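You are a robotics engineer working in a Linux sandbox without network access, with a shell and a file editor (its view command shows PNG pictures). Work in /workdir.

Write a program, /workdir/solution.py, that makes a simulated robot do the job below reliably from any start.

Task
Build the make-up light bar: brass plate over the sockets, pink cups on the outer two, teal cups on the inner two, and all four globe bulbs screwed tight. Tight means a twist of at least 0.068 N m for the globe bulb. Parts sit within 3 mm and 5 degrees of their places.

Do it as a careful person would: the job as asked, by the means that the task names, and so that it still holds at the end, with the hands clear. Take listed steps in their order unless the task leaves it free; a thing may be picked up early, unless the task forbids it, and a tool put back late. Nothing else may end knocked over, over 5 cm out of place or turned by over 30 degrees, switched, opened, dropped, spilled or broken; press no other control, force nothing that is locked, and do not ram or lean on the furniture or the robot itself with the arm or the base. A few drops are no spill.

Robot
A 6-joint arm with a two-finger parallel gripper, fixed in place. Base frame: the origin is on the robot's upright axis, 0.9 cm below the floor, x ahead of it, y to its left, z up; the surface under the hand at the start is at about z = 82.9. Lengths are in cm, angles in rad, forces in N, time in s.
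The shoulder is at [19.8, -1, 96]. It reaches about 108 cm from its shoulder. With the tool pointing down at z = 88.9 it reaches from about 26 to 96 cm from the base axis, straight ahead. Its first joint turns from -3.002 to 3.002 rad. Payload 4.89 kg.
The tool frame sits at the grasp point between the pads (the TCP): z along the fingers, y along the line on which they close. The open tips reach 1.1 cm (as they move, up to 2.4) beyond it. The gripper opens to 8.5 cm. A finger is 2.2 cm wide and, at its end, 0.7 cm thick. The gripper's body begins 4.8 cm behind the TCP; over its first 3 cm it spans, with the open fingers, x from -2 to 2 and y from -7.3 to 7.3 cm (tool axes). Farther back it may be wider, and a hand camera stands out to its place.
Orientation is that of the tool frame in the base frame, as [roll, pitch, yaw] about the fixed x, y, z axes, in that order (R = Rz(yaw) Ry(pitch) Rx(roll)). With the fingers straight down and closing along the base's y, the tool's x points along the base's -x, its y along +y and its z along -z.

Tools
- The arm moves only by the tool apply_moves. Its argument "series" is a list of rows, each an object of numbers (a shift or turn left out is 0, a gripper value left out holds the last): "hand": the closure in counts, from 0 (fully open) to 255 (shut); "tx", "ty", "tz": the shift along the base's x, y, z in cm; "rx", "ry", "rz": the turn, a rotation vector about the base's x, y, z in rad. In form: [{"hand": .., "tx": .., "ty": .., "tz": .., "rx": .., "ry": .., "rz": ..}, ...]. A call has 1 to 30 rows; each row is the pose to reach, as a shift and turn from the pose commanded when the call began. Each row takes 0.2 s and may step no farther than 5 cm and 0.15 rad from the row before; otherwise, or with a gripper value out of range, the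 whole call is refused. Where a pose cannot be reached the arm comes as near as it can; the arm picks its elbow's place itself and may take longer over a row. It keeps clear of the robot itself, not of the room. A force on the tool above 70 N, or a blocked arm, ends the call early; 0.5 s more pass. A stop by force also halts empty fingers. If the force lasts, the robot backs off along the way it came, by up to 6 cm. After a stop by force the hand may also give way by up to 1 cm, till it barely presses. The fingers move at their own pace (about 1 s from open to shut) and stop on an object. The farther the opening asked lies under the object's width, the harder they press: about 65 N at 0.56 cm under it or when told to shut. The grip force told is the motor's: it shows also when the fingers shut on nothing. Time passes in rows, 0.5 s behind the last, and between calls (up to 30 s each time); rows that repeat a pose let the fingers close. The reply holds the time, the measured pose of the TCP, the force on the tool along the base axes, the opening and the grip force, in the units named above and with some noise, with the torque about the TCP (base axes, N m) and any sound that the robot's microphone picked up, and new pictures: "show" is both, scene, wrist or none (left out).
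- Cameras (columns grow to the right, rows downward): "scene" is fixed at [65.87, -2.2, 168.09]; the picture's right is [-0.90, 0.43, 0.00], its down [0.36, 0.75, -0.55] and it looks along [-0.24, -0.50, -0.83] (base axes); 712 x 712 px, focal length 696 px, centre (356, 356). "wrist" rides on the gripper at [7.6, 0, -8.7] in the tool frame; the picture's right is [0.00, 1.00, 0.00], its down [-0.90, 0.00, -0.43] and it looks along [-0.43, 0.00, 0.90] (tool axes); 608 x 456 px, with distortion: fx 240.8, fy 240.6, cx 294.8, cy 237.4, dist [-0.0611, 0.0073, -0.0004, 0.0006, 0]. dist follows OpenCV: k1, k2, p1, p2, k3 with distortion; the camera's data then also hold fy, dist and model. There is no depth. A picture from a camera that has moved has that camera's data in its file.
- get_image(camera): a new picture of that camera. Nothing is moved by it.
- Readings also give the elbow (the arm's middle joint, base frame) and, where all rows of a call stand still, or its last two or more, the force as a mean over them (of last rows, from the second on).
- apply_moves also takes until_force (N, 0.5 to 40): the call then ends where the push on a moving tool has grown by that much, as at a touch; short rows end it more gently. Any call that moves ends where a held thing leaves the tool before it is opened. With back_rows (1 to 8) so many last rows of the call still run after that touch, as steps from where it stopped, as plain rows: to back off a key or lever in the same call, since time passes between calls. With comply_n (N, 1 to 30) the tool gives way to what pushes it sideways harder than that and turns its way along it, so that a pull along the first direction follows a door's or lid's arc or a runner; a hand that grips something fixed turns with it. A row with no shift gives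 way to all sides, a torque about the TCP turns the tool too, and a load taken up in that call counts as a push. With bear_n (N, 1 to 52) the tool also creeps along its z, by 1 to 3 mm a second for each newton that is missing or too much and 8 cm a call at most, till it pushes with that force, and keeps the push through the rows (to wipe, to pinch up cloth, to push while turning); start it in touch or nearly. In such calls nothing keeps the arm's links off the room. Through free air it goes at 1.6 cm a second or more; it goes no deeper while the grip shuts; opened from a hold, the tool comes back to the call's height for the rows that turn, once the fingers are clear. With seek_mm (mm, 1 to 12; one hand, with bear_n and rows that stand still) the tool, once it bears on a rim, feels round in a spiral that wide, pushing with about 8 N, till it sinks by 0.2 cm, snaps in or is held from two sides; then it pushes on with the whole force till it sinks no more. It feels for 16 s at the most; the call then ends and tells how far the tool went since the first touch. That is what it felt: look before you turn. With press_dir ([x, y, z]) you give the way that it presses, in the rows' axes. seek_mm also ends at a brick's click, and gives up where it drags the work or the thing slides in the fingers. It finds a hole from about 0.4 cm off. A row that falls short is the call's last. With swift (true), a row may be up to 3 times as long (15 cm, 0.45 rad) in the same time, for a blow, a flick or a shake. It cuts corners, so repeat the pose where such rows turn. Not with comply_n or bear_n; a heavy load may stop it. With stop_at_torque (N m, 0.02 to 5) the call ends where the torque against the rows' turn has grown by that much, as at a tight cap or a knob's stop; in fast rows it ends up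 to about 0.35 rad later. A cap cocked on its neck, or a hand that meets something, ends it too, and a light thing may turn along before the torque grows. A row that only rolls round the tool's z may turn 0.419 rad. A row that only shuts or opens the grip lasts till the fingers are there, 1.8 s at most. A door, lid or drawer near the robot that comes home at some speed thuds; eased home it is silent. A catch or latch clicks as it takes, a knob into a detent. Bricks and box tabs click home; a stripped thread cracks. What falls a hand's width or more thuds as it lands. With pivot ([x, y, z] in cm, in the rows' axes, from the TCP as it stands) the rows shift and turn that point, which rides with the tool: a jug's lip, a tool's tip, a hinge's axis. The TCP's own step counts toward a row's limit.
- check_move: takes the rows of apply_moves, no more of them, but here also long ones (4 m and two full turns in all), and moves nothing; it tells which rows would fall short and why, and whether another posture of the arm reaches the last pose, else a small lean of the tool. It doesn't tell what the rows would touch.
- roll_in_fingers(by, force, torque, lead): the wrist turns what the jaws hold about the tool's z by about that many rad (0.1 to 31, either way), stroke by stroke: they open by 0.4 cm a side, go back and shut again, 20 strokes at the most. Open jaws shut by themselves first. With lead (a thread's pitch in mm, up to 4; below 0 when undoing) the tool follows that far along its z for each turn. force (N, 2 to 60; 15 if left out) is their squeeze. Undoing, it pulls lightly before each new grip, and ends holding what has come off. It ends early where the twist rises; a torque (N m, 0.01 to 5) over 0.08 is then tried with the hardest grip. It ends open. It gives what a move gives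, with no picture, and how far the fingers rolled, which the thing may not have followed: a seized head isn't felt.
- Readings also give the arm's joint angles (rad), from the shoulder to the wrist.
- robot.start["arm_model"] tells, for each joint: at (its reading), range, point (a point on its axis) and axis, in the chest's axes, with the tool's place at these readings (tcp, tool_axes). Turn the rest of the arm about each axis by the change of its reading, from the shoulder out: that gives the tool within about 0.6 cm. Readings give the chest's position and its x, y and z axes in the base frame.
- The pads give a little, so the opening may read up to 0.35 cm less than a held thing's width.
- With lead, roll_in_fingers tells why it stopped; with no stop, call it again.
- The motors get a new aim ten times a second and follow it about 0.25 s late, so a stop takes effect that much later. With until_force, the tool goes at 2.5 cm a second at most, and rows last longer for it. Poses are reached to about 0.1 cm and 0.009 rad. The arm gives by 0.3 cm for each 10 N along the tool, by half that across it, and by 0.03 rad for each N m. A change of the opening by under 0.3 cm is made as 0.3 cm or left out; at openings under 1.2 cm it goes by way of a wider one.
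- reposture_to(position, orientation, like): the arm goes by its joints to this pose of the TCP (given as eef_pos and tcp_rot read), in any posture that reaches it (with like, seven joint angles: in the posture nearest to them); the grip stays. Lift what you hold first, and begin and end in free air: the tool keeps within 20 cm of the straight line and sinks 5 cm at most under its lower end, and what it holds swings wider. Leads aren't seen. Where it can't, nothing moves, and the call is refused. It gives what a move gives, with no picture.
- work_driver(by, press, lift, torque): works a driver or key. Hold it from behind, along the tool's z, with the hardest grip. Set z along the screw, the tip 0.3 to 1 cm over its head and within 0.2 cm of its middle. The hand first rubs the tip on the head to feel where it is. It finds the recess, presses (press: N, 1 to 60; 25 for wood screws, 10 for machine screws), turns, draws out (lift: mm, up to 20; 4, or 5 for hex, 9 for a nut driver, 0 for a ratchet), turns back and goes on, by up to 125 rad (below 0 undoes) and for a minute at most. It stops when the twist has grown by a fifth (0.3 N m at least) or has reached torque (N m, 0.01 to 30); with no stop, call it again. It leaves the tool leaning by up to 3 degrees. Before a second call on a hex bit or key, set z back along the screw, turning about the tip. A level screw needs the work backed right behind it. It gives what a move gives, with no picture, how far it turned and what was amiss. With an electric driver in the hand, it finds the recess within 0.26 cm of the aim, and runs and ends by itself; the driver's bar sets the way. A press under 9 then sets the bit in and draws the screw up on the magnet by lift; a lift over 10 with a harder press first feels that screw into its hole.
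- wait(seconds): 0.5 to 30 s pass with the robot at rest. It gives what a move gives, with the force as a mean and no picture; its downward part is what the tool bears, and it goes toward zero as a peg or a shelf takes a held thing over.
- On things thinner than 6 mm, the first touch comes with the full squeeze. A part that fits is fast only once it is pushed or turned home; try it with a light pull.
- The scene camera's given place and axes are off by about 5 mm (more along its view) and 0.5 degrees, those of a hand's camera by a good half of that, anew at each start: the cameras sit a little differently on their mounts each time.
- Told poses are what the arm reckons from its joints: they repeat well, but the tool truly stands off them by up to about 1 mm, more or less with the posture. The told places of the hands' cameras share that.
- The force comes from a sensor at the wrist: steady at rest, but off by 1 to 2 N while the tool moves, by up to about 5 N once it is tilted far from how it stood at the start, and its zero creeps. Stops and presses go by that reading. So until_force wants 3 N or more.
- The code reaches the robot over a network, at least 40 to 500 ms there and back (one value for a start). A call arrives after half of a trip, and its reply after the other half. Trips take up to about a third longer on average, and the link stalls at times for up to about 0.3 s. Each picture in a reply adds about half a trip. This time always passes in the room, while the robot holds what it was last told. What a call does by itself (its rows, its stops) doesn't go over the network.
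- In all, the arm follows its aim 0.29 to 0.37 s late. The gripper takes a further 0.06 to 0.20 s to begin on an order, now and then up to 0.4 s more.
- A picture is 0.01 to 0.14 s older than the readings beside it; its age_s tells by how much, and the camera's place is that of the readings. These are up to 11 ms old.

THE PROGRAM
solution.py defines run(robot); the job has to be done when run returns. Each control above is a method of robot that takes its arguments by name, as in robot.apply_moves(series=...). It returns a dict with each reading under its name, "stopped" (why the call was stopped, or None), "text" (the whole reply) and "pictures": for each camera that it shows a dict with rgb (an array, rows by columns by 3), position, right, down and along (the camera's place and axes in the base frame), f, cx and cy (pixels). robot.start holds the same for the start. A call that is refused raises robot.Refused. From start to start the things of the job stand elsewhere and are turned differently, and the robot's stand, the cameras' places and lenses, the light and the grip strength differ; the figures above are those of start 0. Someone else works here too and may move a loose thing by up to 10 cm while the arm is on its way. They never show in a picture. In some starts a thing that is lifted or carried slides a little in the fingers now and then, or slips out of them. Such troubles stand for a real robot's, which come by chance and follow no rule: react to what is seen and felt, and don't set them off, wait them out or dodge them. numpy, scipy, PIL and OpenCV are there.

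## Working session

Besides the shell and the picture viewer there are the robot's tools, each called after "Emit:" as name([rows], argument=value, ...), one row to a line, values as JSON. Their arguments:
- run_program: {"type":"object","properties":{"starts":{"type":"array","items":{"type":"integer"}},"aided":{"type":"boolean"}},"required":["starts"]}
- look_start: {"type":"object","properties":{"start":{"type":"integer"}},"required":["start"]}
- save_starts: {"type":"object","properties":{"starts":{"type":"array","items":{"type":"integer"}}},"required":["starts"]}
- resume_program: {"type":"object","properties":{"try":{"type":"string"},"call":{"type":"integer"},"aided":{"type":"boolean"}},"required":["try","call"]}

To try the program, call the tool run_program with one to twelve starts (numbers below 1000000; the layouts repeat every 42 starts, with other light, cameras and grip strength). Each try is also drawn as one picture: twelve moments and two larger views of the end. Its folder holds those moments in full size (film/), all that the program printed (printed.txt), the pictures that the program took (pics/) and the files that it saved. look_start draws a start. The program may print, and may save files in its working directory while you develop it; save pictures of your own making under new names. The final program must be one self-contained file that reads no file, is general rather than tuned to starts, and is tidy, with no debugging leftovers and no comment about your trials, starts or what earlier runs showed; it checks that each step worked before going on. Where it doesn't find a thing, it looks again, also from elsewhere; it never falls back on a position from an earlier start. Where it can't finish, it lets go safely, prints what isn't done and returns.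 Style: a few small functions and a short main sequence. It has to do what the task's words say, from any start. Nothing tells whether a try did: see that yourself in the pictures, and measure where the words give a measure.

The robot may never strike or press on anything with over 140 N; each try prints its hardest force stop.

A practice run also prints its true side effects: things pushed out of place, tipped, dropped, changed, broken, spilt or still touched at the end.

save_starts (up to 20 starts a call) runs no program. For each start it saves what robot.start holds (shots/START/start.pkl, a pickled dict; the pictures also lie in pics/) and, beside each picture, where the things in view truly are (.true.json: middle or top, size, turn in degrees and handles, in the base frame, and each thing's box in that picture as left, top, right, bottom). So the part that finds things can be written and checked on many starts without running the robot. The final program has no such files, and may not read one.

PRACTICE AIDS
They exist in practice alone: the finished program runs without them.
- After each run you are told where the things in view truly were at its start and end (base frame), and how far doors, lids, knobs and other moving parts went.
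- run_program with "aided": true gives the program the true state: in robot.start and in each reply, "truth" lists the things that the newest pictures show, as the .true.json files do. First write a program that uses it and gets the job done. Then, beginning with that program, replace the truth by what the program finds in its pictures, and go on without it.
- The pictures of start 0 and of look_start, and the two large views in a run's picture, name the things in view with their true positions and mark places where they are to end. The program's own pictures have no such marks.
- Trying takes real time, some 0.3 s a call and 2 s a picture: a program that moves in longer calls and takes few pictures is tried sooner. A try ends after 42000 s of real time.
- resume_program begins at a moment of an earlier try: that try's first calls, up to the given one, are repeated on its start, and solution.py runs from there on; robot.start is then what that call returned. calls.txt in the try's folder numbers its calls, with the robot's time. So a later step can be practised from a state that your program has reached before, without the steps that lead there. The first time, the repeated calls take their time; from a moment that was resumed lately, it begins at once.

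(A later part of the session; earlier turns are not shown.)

View /workdir/pics/sheet.png

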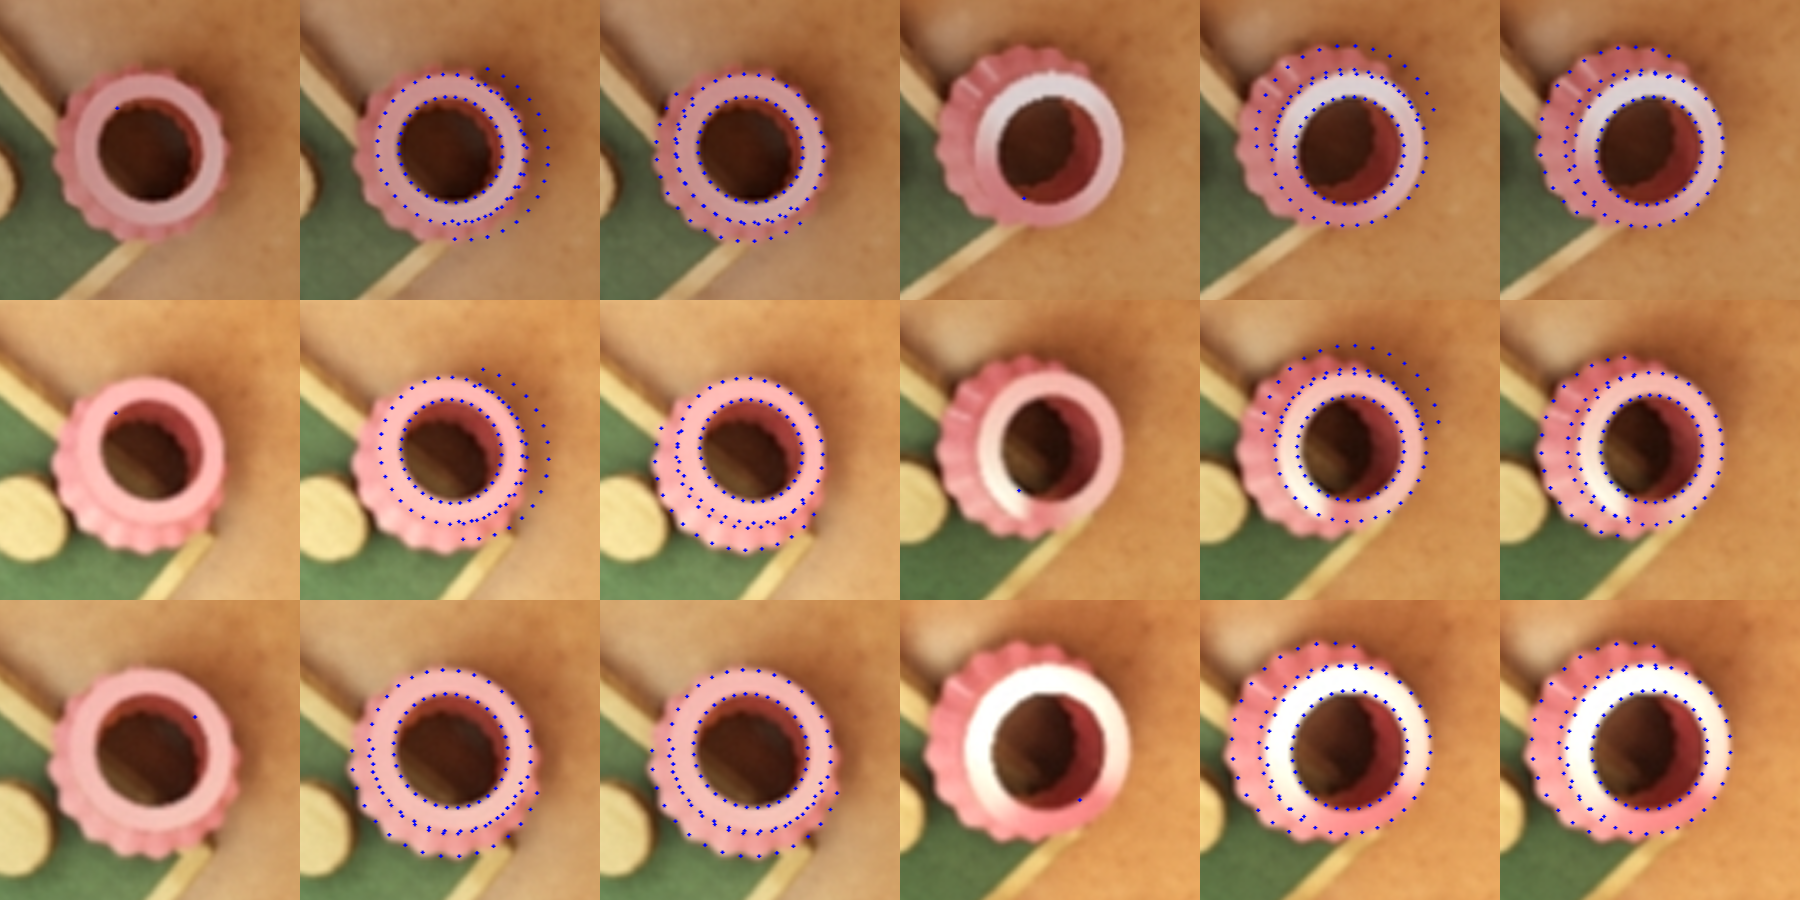

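```bash
cd /workdir && ls && wc -l src/*.py && cat src/a_head.py src/c_arm.py
```

```text
__pycache__
dev
final_candidate_1.py
final_candidate_2.py
final_candidate_3.py
pics
runs
shots
solution.py
src
src_v1
src_v2
src_v3
src_v4
src_v5
src_v6
start0
  178 src/a_head.py
  176 src/b_view.py
  123 src/c_arm.py
  564 src/d_task.py
 1041 total
"""Builds the make-up light bar: brass plate, pink and teal cups, four bulbs screwed tight.

Lengths are in cm, angles in rad. A pose is a position and a 3 x 3 matrix of axes.
"""
from collections import namedtuple

import cv2
import numpy as np
from scipy.optimize import least_squares
from scipy.spatial.transform import Rotation

UP = np.array([0.0, 0.0, 1.0])
RNG = np.random.default_rng(0)

# The kit's nominal measures; heights count from the top of its board.
BOARD_SIZE, BOARD_Z = (55.0, 25.0), 82.9 + 1.2  # its rough height in the base frame: table and thickness
PITCH, SOCKET_TOP, SOCKET_RADII = 8.5, 4.47, (0.65, 1.15)
PLATE_SIZE, PLATE_THICK, PLATE_SEAT, HOLE_RADIUS = (34.0, 5.6), 1.5, 2.5, 1.24
CUP_HEIGHT, CUP_RADII, CUP_FOOT = 2.0, (1.2, 1.7), (1.2, 2.12)
CUP_SKIRT = ((1.1, 1.68), (1.7, 2.17))  # depth, radius
HOLDER_TOP = 2.2
CUP_LIES, BULB_LIES = 1.83, 1.17  # the axis' tilt when lying on the side
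GLOBE_RADIUS, STEM, STEM_STEPS = 2.5, 5.4, ((2.9, 3.6, 0.89), (4.1, 5.2, 0.56))  # from, to, radius
THREAD, LEAD, TIGHT = 6 * np.pi, 0.254, 0.068

# The robot's measures: the wrist lies behind the TCP, beside the arm's plane and off the forearm's end.
WRIST_BACK, WRIST_ASIDE, WRIST_LINK, WRIST_RANGE, ARM_LENGTH = 24.2, 13.4, 10.0, 2.9, 81.7
WIDE_OPEN, PLAY = 8.5, 1.4  # the fingers' full opening, and how much wider than a part they open
WORK_RANGE = (45.0, 92.0)  # from the base's axis


class Trouble(Exception):
    """A step did not work out."""


# ---------------------------------------------------------------- geometry

def unit(v):
    return v / np.linalg.norm(v, axis=-1, keepdims=True)


def level(heading):
    """The level direction at this angle from the base's x."""
    return np.stack([np.cos(heading), np.sin(heading), 0 * heading], -1)


def bearing(v):
    return np.arctan2(v[1], v[0])


def turn(rotation_vector):
    return Rotation.from_rotvec(rotation_vector).as_matrix()


def wrap(angle):
    return (angle + np.pi) % (2 * np.pi) - np.pi


def apart(a, b):
    """The distance between points as seen from above."""
    return np.linalg.norm(a[..., :2] - b[..., :2], axis=-1)


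class Pose:
    """A position with three axes (the columns of a matrix); both may be arrays of them."""

    def __init__(self, position, axes=np.eye(3)):
        self.position, self.axes = np.asarray(position, float), axes

    def __matmul__(self, other):
        return Pose(self.point(other.position), self.axes @ other.axes)

    def __add__(self, shift):
        return Pose(self.position + shift, self.axes)

    def point(self, local):
        return self.position + (self.axes @ np.asarray(local, float)[..., None])[..., 0]

    def inverse(self):
        return Pose(-self.axes.T @ self.position, self.axes.T)

    def at_height(self, z):
        return self + (z - self.position[2]) * UP

    def heading(self):
        return bearing(self.axes[:, 0])

    def tilt(self):
        return np.arccos(np.clip(self.axes[2, 2], -1, 1))


def downward(heading, lean=0.0):
    """Tool axes with the fingers down and the camera toward the heading, leaning that way."""
    x = level(heading)
    return turn(lean * np.cross(UP, x)) @ np.column_stack([x, np.cross(x, UP), -UP])


def aimed(point, heading, lean, distance):
    """The tool pose whose fingers point at the point from this distance."""
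    return Pose(point, downward(heading, lean)) @ Pose(-distance * UP)


def circle(centre, radius, axis=UP, count=32):
    """A circle as short strokes (..., count, 2, 3)."""
    u = unit(np.cross(axis, [0.6, 0.8, 0.0]))
    v = np.cross(axis, u)
    angle = (np.arange(count)[:, None] * 2 * np.pi / count + [-0.01, 0.01])[..., None]
    centre, u, v = (a[..., None, None, :] for a in (centre, radius * u, radius * v))
    return centre + u * np.cos(angle) + v * np.sin(angle)


def near_half(depth, radius, count):
    """The half of a ring round z that lies toward x."""
    ring = circle(-depth * UP, radius, count=2 * count)
    return ring[ring[:, 0, 0] > 0]


def line(start, end, count):
    return np.linspace(start, end, count)[:, None] + np.outer([-0.01, 0.01], unit(np.subtract(end, start)))


def rigid(*strokes):
    """The outline of a thing whose edges are these strokes in its own frame."""
    strokes = np.concatenate(strokes)

    def outline(pose, eye):
        points = strokes.reshape(-1, 3) @ np.swapaxes(pose.axes, -1, -2) + pose.position[..., None, :]
        return points.reshape(points.shape[:-2] + strokes.shape)
    return outline


def turned(*strokes):
    """The outline of a thing that is round about its z; the strokes are those seen from its x."""
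    def outline(pose, eye):
        z = pose.axes[..., 2]
        y = unit(np.cross(z, eye - pose.position))
        return rigid(*strokes)(Pose(pose.position, np.stack([np.cross(y, z), y, z], -1)), eye)
    return outline


def cup_outline(pose, eye):
    """A cup's edges as they show from above its rim or from under its skirt; edge on, it has none."""
    side = (unit(eye - pose.point(-UP)) * pose.axes[..., 2]).sum(-1)[..., None, None, None]
    return np.select([side > 0.2, side < -0.2], [cup_top_outline(pose, eye), cup_foot_outline(pose, eye)])


def cup_halo(pose, eye):
    """A ring that shows just outside a cup, however that lies."""
    middle = pose.point(-UP)
    return circle(middle, 2.7, unit(middle - eye))


def globe_outline(pose, eye):
    ray = pose.position - eye
    shrink = 1 - GLOBE_RADIUS ** 2 / (ray * ray).sum(-1, keepdims=True)
    return circle(eye + ray * shrink, GLOBE_RADIUS * np.sqrt(shrink), unit(ray), 64)


def stem_outline(pose, eye):
    """A bulb's neck and base; strokes that the globe hides get no length."""
    strokes = bare_stem_outline(pose, eye)
    starts = strokes[..., :1, :]
    aside = np.cross(unit(starts - eye), (pose.position - eye)[..., None, None, :])
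    return np.where(np.linalg.norm(aside, axis=-1, keepdims=True) < GLOBE_RADIUS + 0.1, starts, strokes)


ROW = np.outer(np.arange(4) - 1.5, [PITCH, 0, 0])
socket_outline = rigid(*(circle(0 * UP, r) for r in SOCKET_RADII))
plate_outline = rigid(*(circle(hole, HOLE_RADIUS) for hole in ROW),
                      *(line([-16, y, 0], [16, y, 0], 24) for y in (-PLATE_SIZE[1] / 2, PLATE_SIZE[1] / 2)))
cup_top_outline = turned(*(circle(0 * UP, r) for r in CUP_RADII), *(near_half(*ring, 16) for ring in CUP_SKIRT))
cup_foot_outline = turned(*(circle(-CUP_HEIGHT * UP, r, count=40) for r in CUP_FOOT), near_half(0, CUP_RADII[1], 16))
bare_stem_outline = turned(*(near_half(end, r, 8) for _, end, r in STEM_STEPS),
                           *(line([0, y, -start], [0, y, -end], 5) for start, end, r in STEM_STEPS for y in (-r, r)))
plate_skin = rigid(*(line([-16, y, 0], [16, y, 0], 17) for y in (-1.8, 1.8)))
cup_skin = rigid(circle(-1.6 * UP, 1.9))
globe_skin = rigid(circle(0 * UP, 1.5))


# ---------------------------------------------------------------- the arm

Posture = namedtuple("Posture", "stretch roll")


class Arm:
    """Moves the tool to absolute poses and keeps track of the pose last commanded."""

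    def __init__(self, robot):
        self.robot, self.reply = robot, robot.start
        self.foot = np.add(robot.start["chest position"], robot.start["arm_model"]["point"][0])
        self.aim = self.tool
        self.mount = np.zeros(6)

    @property
    def tool(self):
        return Pose(self.reply["eef_pos"], Rotation.from_euler("xyz", self.reply["tcp_rot"]).as_matrix())

    def facing(self, point):
        """The heading from the point to the robot."""
        return bearing(self.foot - point)

    def posture(self, pose):
        """How far the arm is stretched and its last joint turned at this pose of the tool."""
        wrist = pose.point([0, 0, -WRIST_BACK]) - self.foot
        across = level(bearing(wrist) + np.arccos(min(WRIST_ASIDE / np.hypot(*wrist[:2]), 1)))
        link = unit(np.cross(across, pose.axes[:, 2]))
        return Posture(np.linalg.norm(wrist + WRIST_LINK * link - WRIST_ASIDE * across), -bearing(link @ pose.axes))

    def roll_to(self, pose):
        return self.posture(pose).roll - self.posture(self.aim).roll

    def way_to(self, pose):
        return np.r_[pose.position - self.aim.position, Rotation.from_matrix(pose.axes @ self.aim.axes.T).as_rotvec()]

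    def share_gone(self, way):
        """How much of the way the tool has gone; a turn of 0.1 rad weighs as much as 1 cm."""
        went = self.way_to(self.tool)
        went[5] = way[5] / 2 + wrap(went[5] - way[5] / 2)
        weighted = way * np.repeat([1, 100], 3)
        return went @ weighted / max(way @ weighted, 1e-9)

    def send(self, way, count, opening=None, rest=0, **options):
        """Go the way (a shift and a turn) in so many rows; tells whether it was stopped."""
        rows = [as_row(way * min(i / count, 1), opening) for i in range(1, count + rest + 1)]
        try:
            self.reply = self.robot.apply_moves(series=rows, **options)
        except self.robot.Refused as refusal:
            raise Trouble(f"a move was refused ({refusal})") from refusal
        stopped = bool(self.reply["stopped"])
        if stopped:
            way = way * self.share_gone(way)
        self.aim = Pose(self.aim.position + way[:3], turn(way[3:]) @ self.aim.axes)
        if "bear_n" in options or np.linalg.norm(self.way_to(self.tool)[:3]) > 0.3:
            self.aim = self.tool
        return stopped

    def move(self, pose, opening=None, step=4.0, **options):
        """Go straight to the pose, turning the way round that the wrist allows."""
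        if abs(self.roll_to(pose)) > 2.2:
            halfway = self.aim.axes @ turn(self.roll_to(pose) / 2 * UP)
            self.move(Pose((self.aim.position + pose.position) / 2, halfway), opening, step)
        way = self.way_to(pose)
        count = np.ceil(max(np.linalg.norm(way[:3]) / step, np.linalg.norm(way[3:]) / 0.14, 1))
        stopped = self.send(way, int(min(count, 28)), opening, **options)
        if "until_force" not in options and np.linalg.norm(pose.position - self.tool.position) > 0.5:
            raise Trouble(self.reply["stopped"] or "the hand did not get where it was sent")
        return stopped

    def hover(self, pose, opening=None, step=4.0):
        """Go to a pose in free air, or a little inward of it if the arm's reach ends before it."""
        try:
            self.move(pose, opening, step)
        except Trouble:
            if self.reply["stopped"]:
                raise
            self.move(pose + 4 * level(self.facing(pose.position)), opening, step)

    def feel_to(self, pose, force=5.0):
        """Go gently toward the pose; tells whether something was touched on the way."""
        return self.move(pose, step=0.3, until_force=force)

    def swing_toward(self, point):
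        """Turn the whole arm a little toward the point, which takes its elbow away from the stand."""
        axes = turn(np.clip(wrap(self.facing(point) - self.facing(self.aim.position)), -0.3, 0.3) * UP)
        self.move(Pose(self.foot, axes) @ (self.aim + -self.foot))

    def grip(self, opening):
        self.send(np.zeros(6), 1, opening, rest=2)

    def holds(self, width=None):
        """Whether the fingers press on something, of this width if one is given."""
        return self.reply["gripper_force"] > 5 and (width is None or abs(self.reply["width"] - width) < 0.25)

    def look(self, pose=None, opening=None):
        """The hand camera's view from the pose, once the arm is still."""
        self.move(pose or self.aim, opening, rest=2, show="wrist")
        return View(self.reply["pictures"]["wrist"], self.mount)

    def reaches(self, pose):
        """Whether the tool can take the pose, with some reach and some turn of the wrist to spare."""
        stretch, roll = self.posture(pose)
        if stretch > ARM_LENGTH - 2 or abs(roll) > WRIST_RANGE:
            return False
        unrolled = Pose(pose.position, pose.axes @ turn(-self.roll_to(pose) * UP))
        return "would fall short" not in self.robot.check_move(series=[as_row(self.way_to(unrolled))])

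    def view_of(self, point, offset, heading=None):
        """A view with the point at this offset from the tool, which leans to reach; else None."""
        for lean in (0, 0.2, 0.35, 0.5, 0.6, 0.75):
            axes = downward(self.facing(point) if heading is None or lean else heading, lean)
            pose = Pose(point - axes @ offset, axes)
            if self.reaches(pose):
                return self.look(pose, WIDE_OPEN)
        return None


def as_row(way, opening=None):
    row = dict(zip(("tx", "ty", "tz", "rx", "ry", "rz"), map(float, way)))
    if opening is not None:
        row["hand"] = float(np.clip(255 * (1 - opening / WIDE_OPEN), 0, 255))
    return row
```

```bash
cd /workdir && cat src/d_task.py
```

```text
# ---------------------------------------------------------------- the parts and where they are

# A part's frame sits in the middle of its top (a bulb's: of its globe), with z along its axis.
# skin: where it shows its tint; radius, below, above: its extent; width: where it is gripped;
# grip: the TCP's height over it; seat: its height over the socket's top once it is on;
# height, spread: where it may be over the board; loose: how far a guess may be off (shifts, turns).
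Part = namedtuple("Part", "name tint outline skin radius below above width grip seat height spread loose")
PLATE = Part("brass plate", "brass", plate_outline, plate_skin, radius=2.8, below=PLATE_THICK, above=0.0,
             width=5.6, grip=0.9, seat=PLATE_SEAT - SOCKET_TOP, height=1.5, spread=5.0,
             loose=(1.0, 1.0, 1.5, 0.9, 0.2, 0.06))
PINK = Part("pink cup", "pink", cup_outline, cup_skin, radius=2.1, below=CUP_HEIGHT, above=0.0,
            width=3.35, grip=1.45, seat=0.03, height=3.45, spread=3.05, loose=(1.2, 1.2, 1.4, 0.45, 0.45, 0.3))
TEAL = PINK._replace(name="teal cup", tint="teal")
BULB = Part("bulb", "white", globe_outline, globe_skin, radius=GLOBE_RADIUS, below=STEM, above=GLOBE_RADIUS,
            width=5.0, grip=0.5, seat=STEM - 1.0, height=5.0, spread=4.5, loose=(1.3, 1.3, 2.0, 0, 0, 0))
CUPS = (PINK, TEAL)
CUP_RESTS = turn([(0, 0, 0), (np.pi, 0, 0), *CUP_LIES * level(np.arange(6) * np.pi / 3)])
GOOD_FIT = 0.8


def board_guesses(scene):
    """Yields where the fixed camera sees the board, then places round the spot that it looks at."""
    yield see_board(scene)
    watched = scene.eye + scene.axes[2] * (BOARD_Z - scene.eye[2]) / scene.axes[2, 2]
    for heading in bearing(watched) + np.array([0, 0.35, -0.35, -0.7, 0, 0.7]):
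        yield Pose(np.mean(WORK_RANGE) * level(heading) + BOARD_Z * UP, turn((heading + np.pi / 2) * UP))


def find_bar(arm):
    """A rough pose of the sockets' row, with y toward the robot, and the board's colour."""
    for board in filter(None, board_guesses(View(arm.robot.start["pictures"]["scene"]))):
        along = board.heading() + np.pi * (np.sin(arm.facing(board.position) - board.heading()) < 0)
        arm.swing_toward(board.position)
        for x, y in ((-9, 3), (0, 8), (9, 3), (-9, -2)):
            spot = board.position + turn(along * UP) @ (x, y, 0)
            view = arm.view_of(spot, (3, 0, 24), along + np.pi / 2)
            for row in rows_among(bores(view, spot + SOCKET_TOP * UP, 25)) if view else []:
                bar = row_pose(view, row, along)
                view = arm.view_of(bar.point([1, -6, -SOCKET_TOP]), (3, 0, 24), bar.heading() + np.pi / 2) or view
                colours = view.colour(plane_grid(bar.point([10, -9, -SOCKET_TOP]), 12, 0.5))
                return bar, np.median(colours[greenest(colours, 0.45)], 0)
    raise Trouble("the light bar is nowhere to be seen")


def sight_sockets(arm, bar):
    """Look at the row from many sides; gives (picture, socket, pixel) for each socket seen."""
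    sightings = []
    for side, lean, x, distance in ((1, 0, 0, 20), (1, 0, -8, 8), (0, 0, -4, 10), (1, 0.45, 8, 10),
                                    (1, -0.4, 0, 12), (2, 0.3, 4, 10), (2, -0.1, -6, 8)):
        axes = downward(bar.heading() + side * np.pi / 2, lean)
        pose = Pose(bar.point([x, 0, 0]) - axes @ (3, 0, distance), axes)
        if arm.reaches(pose):
            view = arm.look(pose)
            for k, guess in enumerate(bar.point(ROW)):
                top = see_socket(view, guess, 1.5) if view.shows(guess) else None
                if top is not None:
                    sightings.append((view.picture, k, view.project(top)))
    return sightings


def calibrate(arm, bar):
    """The exact pose of the sockets' row; corrects the hand camera's place along with it."""
    def misses(p):
        tops = Pose(p[6:9], turn(p[9] * UP)).point(ROW * p[10])
        pixels = [View(picture, p[:6]).project(tops[k]) - pixel for picture, k, pixel in sightings]
        return np.r_[np.ravel(pixels) / 0.3, p[:3] / 0.3, p[3:6] / 0.006, (p[10] - 1) / 0.01]

    def slopes(p):
        return np.transpose([(misses(p + d) - misses(p - d)) / 2e-3 for d in 1e-3 * np.eye(11)])

    for _ in range(3):
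        sightings = sight_sockets(arm, bar)
        best = least_squares(misses, np.r_[arm.mount, bar.position, bar.heading(), 1], slopes, loss="soft_l1")
        arm.mount, bar = best.x[:6], Pose(best.x[6:9], turn(best.x[9] * UP))
        if len(sightings) >= 12 and np.median(abs(best.fun)) < 1:
            return bar
    raise Trouble("the sockets cannot be measured")


class Bench:
    """What is known of the work place: the bar, the parts on it and the loose things round it."""

    def __init__(self, arm):
        self.arm = arm
        rough, self.green = find_bar(arm)
        self.bar = calibrate(arm, rough)
        self.floor = self.bar.position[2] - SOCKET_TOP
        self.across = self.bar.heading() + np.pi / 2
        self.placed, self.loose, self.holders = [], {}, []
        self.look_first, self.bumps = {}, []

    def spot(self, x, y):
        """A point on the board: x along the bar from its middle, y toward the robot."""
        return self.bar.point([x, y, -SOCKET_TOP])

    def covers(self, point, margin=0.0):
        """Whether the point is on the board or on the free table before and beside it."""
        x, y, _ = self.bar.inverse().point(point)
        return -40 - margin < x < 56 + margin and -24 - margin < y < 21 + margin

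    def place_of(self, part, socket):
        return self.bar @ Pose((0 if socket is None else ROW[socket]) + part.seat * UP)

    def columns(self):
        """The known things as upright columns: x, y, top, radius and whether the top is a dome."""
        along = self.bar.point(np.outer(np.linspace(-15, 15, 16), [1, 0, 0]))
        things = self.placed + [(part, pose) for part, poses in self.loose.items() for pose in poses]
        return np.array([[*p[:2], self.floor + PLATE_SEAT, 2.7, 0] for p in along]
                        + [[*p, SOCKET_RADII[1], 0] for p in self.bar.point(ROW)]
                        + [[*p[:2], self.floor + HOLDER_TOP, 1.9, 0] for p in self.holders]
                        + [[*(pose.position + part.above * UP), part.radius, part is BULB] for part, pose in things])

    def top_under(self, points, margin):
        """The height of the highest known thing within the margin of each point."""
        columns = self.columns()
        top, radius, dome = columns[:, 2:].T
        out = np.maximum(apart(points[..., None, :], columns) - margin, 0)
        sag = dome * (radius - np.sqrt(np.maximum(radius ** 2 - out ** 2, 0)))
        return np.where(out < radius, top - sag, 0).max(-1)

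    def rise(self):
        """Take the hand up over everything on the board."""
        self.arm.hover(self.arm.aim.at_height(max(self.arm.aim.position[2], self.floor + 13.5)))


def guesses(bench, view, part, centre):
    """Rough poses at which the view may show such a part."""
    grid = plane_grid(np.r_[centre[:2], bench.floor + part.height], 26, 0.2 if part is PLATE else 0.3)
    if part is PLATE:
        holes = peaks(view.match(circle(grid, HOLE_RADIUS, count=16), 1.0).mean(-1), grid, 0.4)
        return [row_pose(view, row, bench.bar.heading()) for row in rows_among(holes)][:8]
    mask = tint_masks(view.colour(grid), bench.green)[part.tint]
    return [Pose(spot) for spot in spots(mask, grid, part.radius) if bench.covers(spot, 2)][:12]


def is_tinted(bench, views, part, pose):
    """Whether the views show the part's colour at this pose; a fallen cup's must also end round it."""
    def share(strokes):
        colours = [view.colour(strokes(pose, view.eye)) for view in views]
        return tint_masks(np.array(colours), bench.green)[part.tint].mean()

    if part in CUPS and pose.tilt() > 0.7:
        return share(part.skin) > 0.4 and share(cup_halo) < 0.12
    return share(part.skin) > 0.2


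def locate(bench, views, part, guess, reach, along=None):
    """The part's pose near the guess and how well it fits; a cup may have fallen over."""
    starts, shares = [guess], [1.0]
    if part in CUPS:
        starts, shares = [Pose(guess.point(-UP) + axes[:, 2], axes) for axes in CUP_RESTS], [1.4, 0.8]
    best, best_quality = guess, 0
    for pose in starts:
        for share in shares:
            pose, quality = fit(views, part.outline, pose, share * np.array(reach), along)
            rests = pose.position[2] < bench.floor + part.height + part.spread + 0.5
            if quality > best_quality and rests and is_tinted(bench, views, part, pose):
                best, best_quality = pose, quality
        if best_quality > GOOD_FIT and best.tilt() < 0.7:
            break
    return best, best_quality


def survey(bench, view, part, centre):
    """The poses of the loose parts of this kind that the view shows."""
    found = []
    for guess in guesses(bench, view, part, centre):
        reach, axes = part.loose, None
        if part is not PLATE:
            axes = view.ray_axes(guess.position)
            reach = (1.0, 1.0, part.spread / abs(axes[2, 2])) + reach[3:]
        pose, quality = locate(bench, [view], part, guess, reach, axes)
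        known = found + [place for kind, place in bench.placed if kind is part]
        is_new = all(np.linalg.norm(pose.position - other.position) > 2.5 for other in known)
        if quality > GOOD_FIT and is_new and bench.covers(pose.position):
            found.append(pose)
    return found


def with_stem(views, globe, reach):
    """A bulb's pose, turned to where its stem shows; unturned where the globe hides that."""
    pose, quality = fit(views, stem_outline, globe, (0, 0, 0, reach, reach, 0))
    return pose if quality > 0.52 else globe


def close_views(bench, part, point):
    """Yields two close views of the point and, if more is needed, these with two from the sides."""
    height = max(7.0, bench.top_under(point, 12) + 3 - point[2])
    heading = bench.across if part is PLATE else bench.arm.facing(point)
    bench.rise()
    views = []
    for stations in ([(0, (4, -4, height + 3)), (0, (0, 0, height))],
                     [(1.6, (2, 0, height + 2)), (-1.6, (2, 0, height + 2))]):
        views += filter(None, [bench.arm.view_of(point, offset, heading + side) for side, offset in stations])
        if views:
            yield views


def inspect(bench, part, guess):
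    """The part's pose as close views show it, or None if it is not there."""
    for views in close_views(bench, part, guess.position):
        pose, quality = locate(bench, views, part, guess, part.loose)
        if quality < 0.55:
            break
        if part is BULB:
            pose = with_stem(views, Pose(pose.position), 3.0)
        lying = part is BULB and pose.position[2] < bench.floor + STEM - 0.6
        if quality > GOOD_FIT and not (lying and pose.tilt() < 0.1):
            return pose if pose.tilt() > 0.08 else Pose(pose.position, turn(pose.heading() * UP))
    return None


def lookouts(bench, part):
    """Places to look for a part from above: where one was last left, then all round the board."""
    places = [(x, y) for y in (-9, 4, 15) for x in ((30, 0, 15, -20) if part in CUPS else (0, 30, 15, -20))]
    if part in bench.look_first:
        x, y, _ = bench.bar.inverse().point(bench.look_first[part])
        places.insert(0, (x, max(y, -14)))
    return [bench.spot(x, y) for x, y in places + [(44, 6)]]


def search(bench, part, near):
    """Find a loose part, if possible the nearest; where one proves not to be there, look afresh."""
    stations, dismissed = lookouts(bench, part), []
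    near = bench.look_first.pop(part, near)
    while stations:
        bench.rise()
        view = bench.arm.view_of(stations[0], (3, 0, 24))
        found = bench.loose[part] = survey(bench, view, part, stations[0]) if view else []
        if view and not bench.holders:
            bench.loose[BULB] = survey(bench, view, BULB, stations[0])
            bench.holders = [bulb.position for bulb in bench.loose[BULB]]
        fresh = [pose for pose in found if all(apart(pose.position, point) > 3 for point in dismissed)]
        if not fresh:
            stations.pop(0)
            continue
        guess = min(fresh, key=lambda pose: apart(pose.position, near))
        pose = inspect(bench, part, guess)
        if pose is not None:
            found.remove(guess)
            return pose
        dismissed.append(guess.position)
    raise Trouble(f"no {part.name} is to be seen")


# ---------------------------------------------------------------- handling

def tip_length(opening):
    """How far the finger tips reach beyond the TCP."""
    return 2.5 - 1.4 * (opening / WIDE_OPEN) ** 2


def hand_points(opening):
    """Points on the outside of the fingers, the gripper's body and its camera."""
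    half, tip = opening / 2, tip_length(opening)
    corners = ((1.1, half, tip), (1.1, half + 0.7, tip), (1.1, half + 0.8, -0.5), (1.9, half + 2.2, -2.5),
               (2, half / 2 + 5.2, -5), (2, half / 2 + 5.2, -8), (2, 3.5, -4.8), (2, 0, -4.8), (4, 3, -9), (4, 3, -16))
    points = [(sx * x, sy * y, z) for x, y, z in corners for sx in (-1, 0, 1) for sy in (-1, 1)]
    return np.array(points + [(x, y, -7.5) for x in (6, 10) for y in (-4, 0, 4)])


def ways_to_grip(part, pose):
    """Tool poses that would grip the part, each with how awkward it makes the carrying."""
    if part is PLATE:
        for x in np.arange(-8.4, 8.5, 1.4):
            for heading in (np.pi, 0):
                yield pose @ Pose([x, 0, part.grip], downward(heading)), 0.1 * abs(x)
        return
    for heading in np.radians(np.arange(0, 360, 10)):
        if part is BULB:  # leaning, so that the camera sees the stem; or with the tips, just to shift it
            for lean in (0.25, 0.45, 0.6, 0.75):
                yield pose @ aimed(0 * UP, heading, lean, part.grip), 2 * lean
            yield aimed(pose.position, heading, 0, tip_length(part.width) + 0.1), 4
        elif pose.tilt() < 1.2:
            for lean in (0, 0.2, 0.35, 0.5, 0.7, 0.9):
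                yield pose @ aimed(0.55 * np.sin(lean) * UP, heading, lean, part.grip), 2 * lean
        else:  # a fallen cup is taken by its skirt, to tip it up in steps
            for back, cost in ((0.55, 0), (0, 3)):
                yield pose @ aimed(-1.85 * UP, heading, pose.tilt() - back, 1.1), cost


def best_grip(bench, part, pose):
    """The handiest tool pose within reach that grips the part and keeps clear of other things."""
    ground = min(bench.floor, pose.position[2] - 1.5)
    options = []
    for tool, cost in ways_to_grip(part, pose):
        lean = np.pi - tool.tilt()
        if lean < 1.1:
            points = tool.point(hand_points(part.width + PLAY))
            clash = np.maximum(np.maximum(bench.top_under(points, 0.2), ground) - points[:, 2], 0).sum()
            bumps = sum(np.linalg.norm(bump.position - tool.position) < 1.3
                        and np.linalg.norm(bump.axes - tool.axes) < 0.7 for bump in bench.bumps)
            cost += 3 * (clash + bumps + lean ** 2) + 0.3 * abs(bench.arm.posture(tool).roll)
            options.append((cost, tool))
    for _, tool in sorted(options, key=lambda option: option[0]):
        if bench.arm.reaches(tool):
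            return tool
    raise Trouble(f"the {part.name} is out of reach")


def approach(arm, tool, opening):
    """Come down to the pose, the last bit along the fingers; tells whether the hand got there."""
    before = tool @ Pose(-3 * UP)
    arm.hover(arm.aim + 8 * np.sin(tool.tilt()) * UP)
    arm.hover(before.at_height(max(arm.aim.position[2], before.position[2])), opening)
    touched = arm.feel_to(before, 6) or arm.feel_to(tool, 6)
    return not touched or np.linalg.norm(arm.tool.position - tool.position) < 0.4


def pick(bench, part, pose, tool):
    """Grip the part with the hand at this pose; gives the part's pose in the tool's frame."""
    arm = bench.arm
    if not approach(arm, tool, part.width + PLAY):
        bench.bumps.append(tool)
        raise Trouble(f"something is in the way round the {part.name}")
    held = arm.tool.inverse() @ pose
    arm.grip(part.width - 0.4)
    check_hold(arm, part)
    return Pose(held.position * [1, 0, 1], held.axes)


def check_hold(arm, part):
    if not arm.holds(part.width):
        raise Trouble(f"the {part.name} is not in the fingers")


def in_hand(arm, part, held, view):
    """The held part's pose in the tool's frame, corrected if the view shows that it has slid."""
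    before = arm.tool @ held
    turns = (0, 0, 0) if part is BULB else (0.03, 0.4, 0.03)
    pose, quality = fit([view], part.outline, before, (1.0, 0.15, 1.0) + turns, arm.tool.axes)
    if part is BULB:
        pose = with_stem([view], pose, 0.4)
    marks = ROW[1:3] if part is PLATE else np.outer([0, -part.below], UP)
    shift = np.linalg.norm(view.project(pose.point(marks)) - view.project(before.point(marks)), axis=1).max()
    return arm.tool.inverse() @ pose if quality > 0.5 and shift > 2.5 else held


def tool_for(bench, part, held, place):
    """The tool pose that has the held part at the place; a round part may be turned any way."""
    if part is PLATE:
        return place @ held.inverse()
    axes = downward(bench.across)
    axes = Rotation.align_vectors([UP], [axes @ held.axes[:, 2]])[0].as_matrix() @ axes
    return Pose(place.position - axes @ held.position, axes)


def tool_for_shifting(bench, part, held):
    """The tool pose that lays the held part on the board's free end, handier than it lay."""
    lean = np.clip(np.pi - held.tilt() - (BULB_LIES if part is BULB else 0), 0, 0.7)
    roll = np.clip(-bearing(-held.axes[:, 2]), -2.2, 2.2)
    axes = downward(bench.across, lean) @ turn(roll * UP)
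    return Pose(bench.spot(24, -7) - axes @ held.position, axes)


def carry(bench, part, held, tool):
    """Lift the part over what stands on the way and take the hand to above this pose."""
    arm = bench.arm
    now, goal = arm.tool @ held, tool @ held
    ends = 1.2 * ROW if part is PLATE else 0 * ROW
    top = bench.top_under(np.linspace(now.point(ends), goal.point(ends), 30), part.radius + 0.8).max()
    height = max(max(top, bench.bar.position[2]) + part.below + 1.3, now.position[2] + 2)
    arm.move(arm.aim + 2 * UP, step=0.7)
    arm.hover(arm.aim + (height - now.position[2] - 2) * UP, step=2)
    check_hold(arm, part)
    arm.move(tool + (height - goal.position[2]) * UP, step=2.5)
    check_hold(arm, part)


def set_down(bench, part, held, tool):
    carry(bench, part, held, tool)
    bench.arm.feel_to(tool + -0.3 * UP, 4)


def seat(bench, part, held, socket):
    """Lower the held part onto its socket (the plate: onto all four); tells whether it went home."""
    arm = bench.arm
    for _ in range(3):
        aside = (0 if part is PLATE else -8) * level(bench.across)
        carry(bench, part, held, tool_for(bench, part, held, bench.place_of(part, socket) + aside))
        view = arm.look()
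        held = in_hand(arm, part, held, view)
        if part is not PLATE:
            expected = bench.bar.point(ROW[socket])
            top = see_socket(view, expected, 1.0) if view.shows(expected) else None
            bench.bar += 0 if top is None else top - expected
        home = tool_for(bench, part, held, bench.place_of(part, socket))
        arm.move(home + (part.below - part.seat + 0.9) * UP, step=2)
        arm.feel_to(home + -0.5 * UP)
        if arm.holds(part.width) and arm.tool.position[2] > home.position[2] + 0.5:
            arm.send(np.zeros(6), 4, bear_n=8, seek_mm=5, press_dir=[0, 0, -1])
            arm.feel_to(arm.aim.at_height(home.position[2] - 0.5))
        if not arm.holds(part.width) or arm.tool.position[2] < home.position[2] + 0.5:
            return True
    return False


def let_go(bench):
    """Open the fingers a little, draw them back and rise."""
    arm = bench.arm
    if arm.holds():
        arm.grip(arm.reply["width"] + PLAY)
    arm.move(arm.aim @ Pose(-4 * UP), step=2, until_force=20)
    bench.rise()


def pull_clear(bench, plate):
    """Dip the shut fingers' corner into a hole of the plate and draw it away from the bar."""
    arm = bench.arm
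    away = -level(bench.across)
    hole = min(plate.point(ROW[1:3]), key=lambda point: point @ away)
    corner = Pose([-1.1, 0, tip_length(0)])
    approach(arm, Pose(hole + 0.3 * away - 0.8 * UP, downward(bench.across, -0.4)) @ corner.inverse(), 0)
    arm.feel_to(arm.aim + (3 * away + 0.1 * UP), 20)


def sits(bench, part, socket):
    """Look whether the part shows at its place as well as in any pose near it, and note it if so."""
    place = bench.place_of(part, socket)
    rivals = [place @ Pose([x, 0, 0]) for x in ((-PITCH, 0, PITCH) if part is PLATE else (0,))]
    for views in close_views(bench, part, place.position):
        pose, quality = fit(views, part.outline, place, 0.35 * np.array(part.loose))
        needed = max(GOOD_FIT, *(fit(views, part.outline, rival, part.loose)[1] for rival in rivals)) - 0.1
        if quality > needed and pose.tilt() < 0.15 and is_tinted(bench, views, part, pose):
            bench.placed.append((part, pose))
            bench.look_first.pop(part, None)
            return True
    return False


def bring(bench, part, socket, pose):
    """Take the part to its socket, or else lay it handier; tells whether it went home."""
    from_bar = bench.bar.inverse().point(pose.position)
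    if part is PLATE and -7 < from_bar[1] < 0 and from_bar[2] < part.seat - 0.5:
        pull_clear(bench, pose)
        return False
    if part in CUPS and pose.tilt() >= 1.2:
        part = part._replace(width=2 * part.radius)
    tool = best_grip(bench, part, pose)
    held = pick(bench, part, pose, tool)
    if np.pi - held.tilt() > 1.0:
        tool = tool_for_shifting(bench, part, held)
    elif seat(bench, part, held, socket):
        return True
    set_down(bench, part, held, tool)
    return False


def install(bench, part, socket):
    """Fetch a part and put it on its socket; tells whether it is seen to sit there."""
    if part in bench.look_first and sits(bench, part, socket):
        return True
    pose = search(bench, part, bench.place_of(part, socket).position)
    try:
        went_home = bring(bench, part, socket, pose)
    finally:
        bench.look_first[part] = bench.arm.tool.position
    let_go(bench)
    return went_home and sits(bench, part, socket)


def twist(arm, angle, rate, limit):
    """Turn the gripped bulb in along its thread; gives how far it went and whether it was stopped."""
    before = arm.aim.heading()
    way = np.r_[0, 0, -LEAD * angle / (2 * np.pi), 0, 0, -angle]
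    stopped = arm.send(way, int(np.ceil(angle / rate)), stop_at_torque=limit)
    return wrap(before - arm.aim.heading() - angle / 2) + angle / 2, stopped


def regrip(arm, heading):
    arm.grip(BULB.width + 1.0)
    back = wrap(heading - arm.aim.heading() - 2.0) + 2.0
    arm.send(np.r_[0, 0, 0, 0, 0, back], max(1, int(np.ceil(abs(back) / 0.4))))
    arm.grip(BULB.width - 0.35)
    check_hold(arm, BULB)


def resists(arm):
    """Whether the bulb holds against twice the twist asked for, tried in a few tiny turns."""
    for angle in (0.01, 0.005, 0.005, 0.01):
        arm.send(np.r_[0, 0, 0, 0, 0, -angle], 1, rest=2)
        if arm.reply["torque"][2] > 2 * TIGHT:
            return True
    return False


def turn_till_tight(arm, first):
    """Turn in strokes that begin at the heading `first`, slowly near the thread's end."""
    turned, room, snug, stopped = 0.0, 0.0, False, False
    for _ in range(60):
        if room < 0.2:
            regrip(arm, first)
            room = 4.05
        if snug:
            angle, stopped = twist(arm, min(room, 0.23), 0.008, 0.2)
        elif turned < THREAD - 1.4:
            angle, stopped = twist(arm, min(room, THREAD - 1.3 - turned), 0.2, 0.2)
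        else:
            angle, snug = twist(arm, min(room, 1.15), 0.04, 0.035)
        turned, room = turned + angle, room - angle
        if stopped or turned > THREAD + 2 * np.pi:
            break
    return resists(arm)


def globe_height(bench, socket):
    """Look how high the globe stands over its socket; if it has moved aside, so has the bar."""
    top, globe = bench.bar.point(ROW[socket]), inspect(bench, BULB, bench.place_of(BULB, socket))
    if globe is None:
        raise Trouble("the bulb is not to be seen in its socket")
    if apart(globe.position, top) > 0.6:
        bench.bar += (globe.position - top) * [1, 1, 0]
    return globe.position[2] - top[2]


def screw(bench, socket):
    """Screw in the bulb that stands in the socket; tells whether it is felt tight and seen sunk."""
    arm, height = bench.arm, globe_height(bench, socket)
    globe = bench.bar.point(ROW[socket] + height * UP)
    first = arm.facing(globe) + 2.0
    if not approach(arm, aimed(globe, first, 0, BULB.grip), BULB.width + PLAY):
        raise Trouble("something is in the way round the bulb")
    tight = turn_till_tight(arm, first)
    let_go(bench)
    return tight and globe_height(bench, socket) < BULB.seat - 0.35


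# ---------------------------------------------------------------- the job

def complete(bench, step, *arguments):
    """Repeat a step till its own check tells that it is done; what is held at a mishap is put down."""
    arm = bench.arm
    for _ in range(8):
        try:
            if step(bench, *arguments):
                return
        except Trouble as trouble:
            print(f"Trying again: {trouble}.")
            if arm.holds():
                arm.feel_to(arm.aim.at_height(bench.floor), 4)
            let_go(bench)
    raise Trouble("this step does not work out")


def run(robot):
    steps = [("the brass plate", install, PLATE, None)]
    for cup, k in ((PINK, 0), (PINK, 3), (TEAL, 1), (TEAL, 2)):
        steps += [(f"the {cup.name} on socket {k + 1}", install, cup, k)]
    for k in range(4):
        steps += [(f"the bulb in socket {k + 1}", install, BULB, k), (f"tightening bulb {k + 1}", screw, k)]
    arm = Arm(robot)
    try:
        bench = Bench(arm)
        while steps:
            complete(bench, *steps[0][1:])
            steps.pop(0)
        print("The light bar is built.")
    except Trouble as trouble:
        print(f"Stopped: {trouble}. Not done: {', '.join(step[0] for step in steps)}.")
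        if arm.holds():
            arm.grip(arm.reply["width"] + PLAY)
    arm.feel_to(arm.aim + 6 * UP, 10)
```

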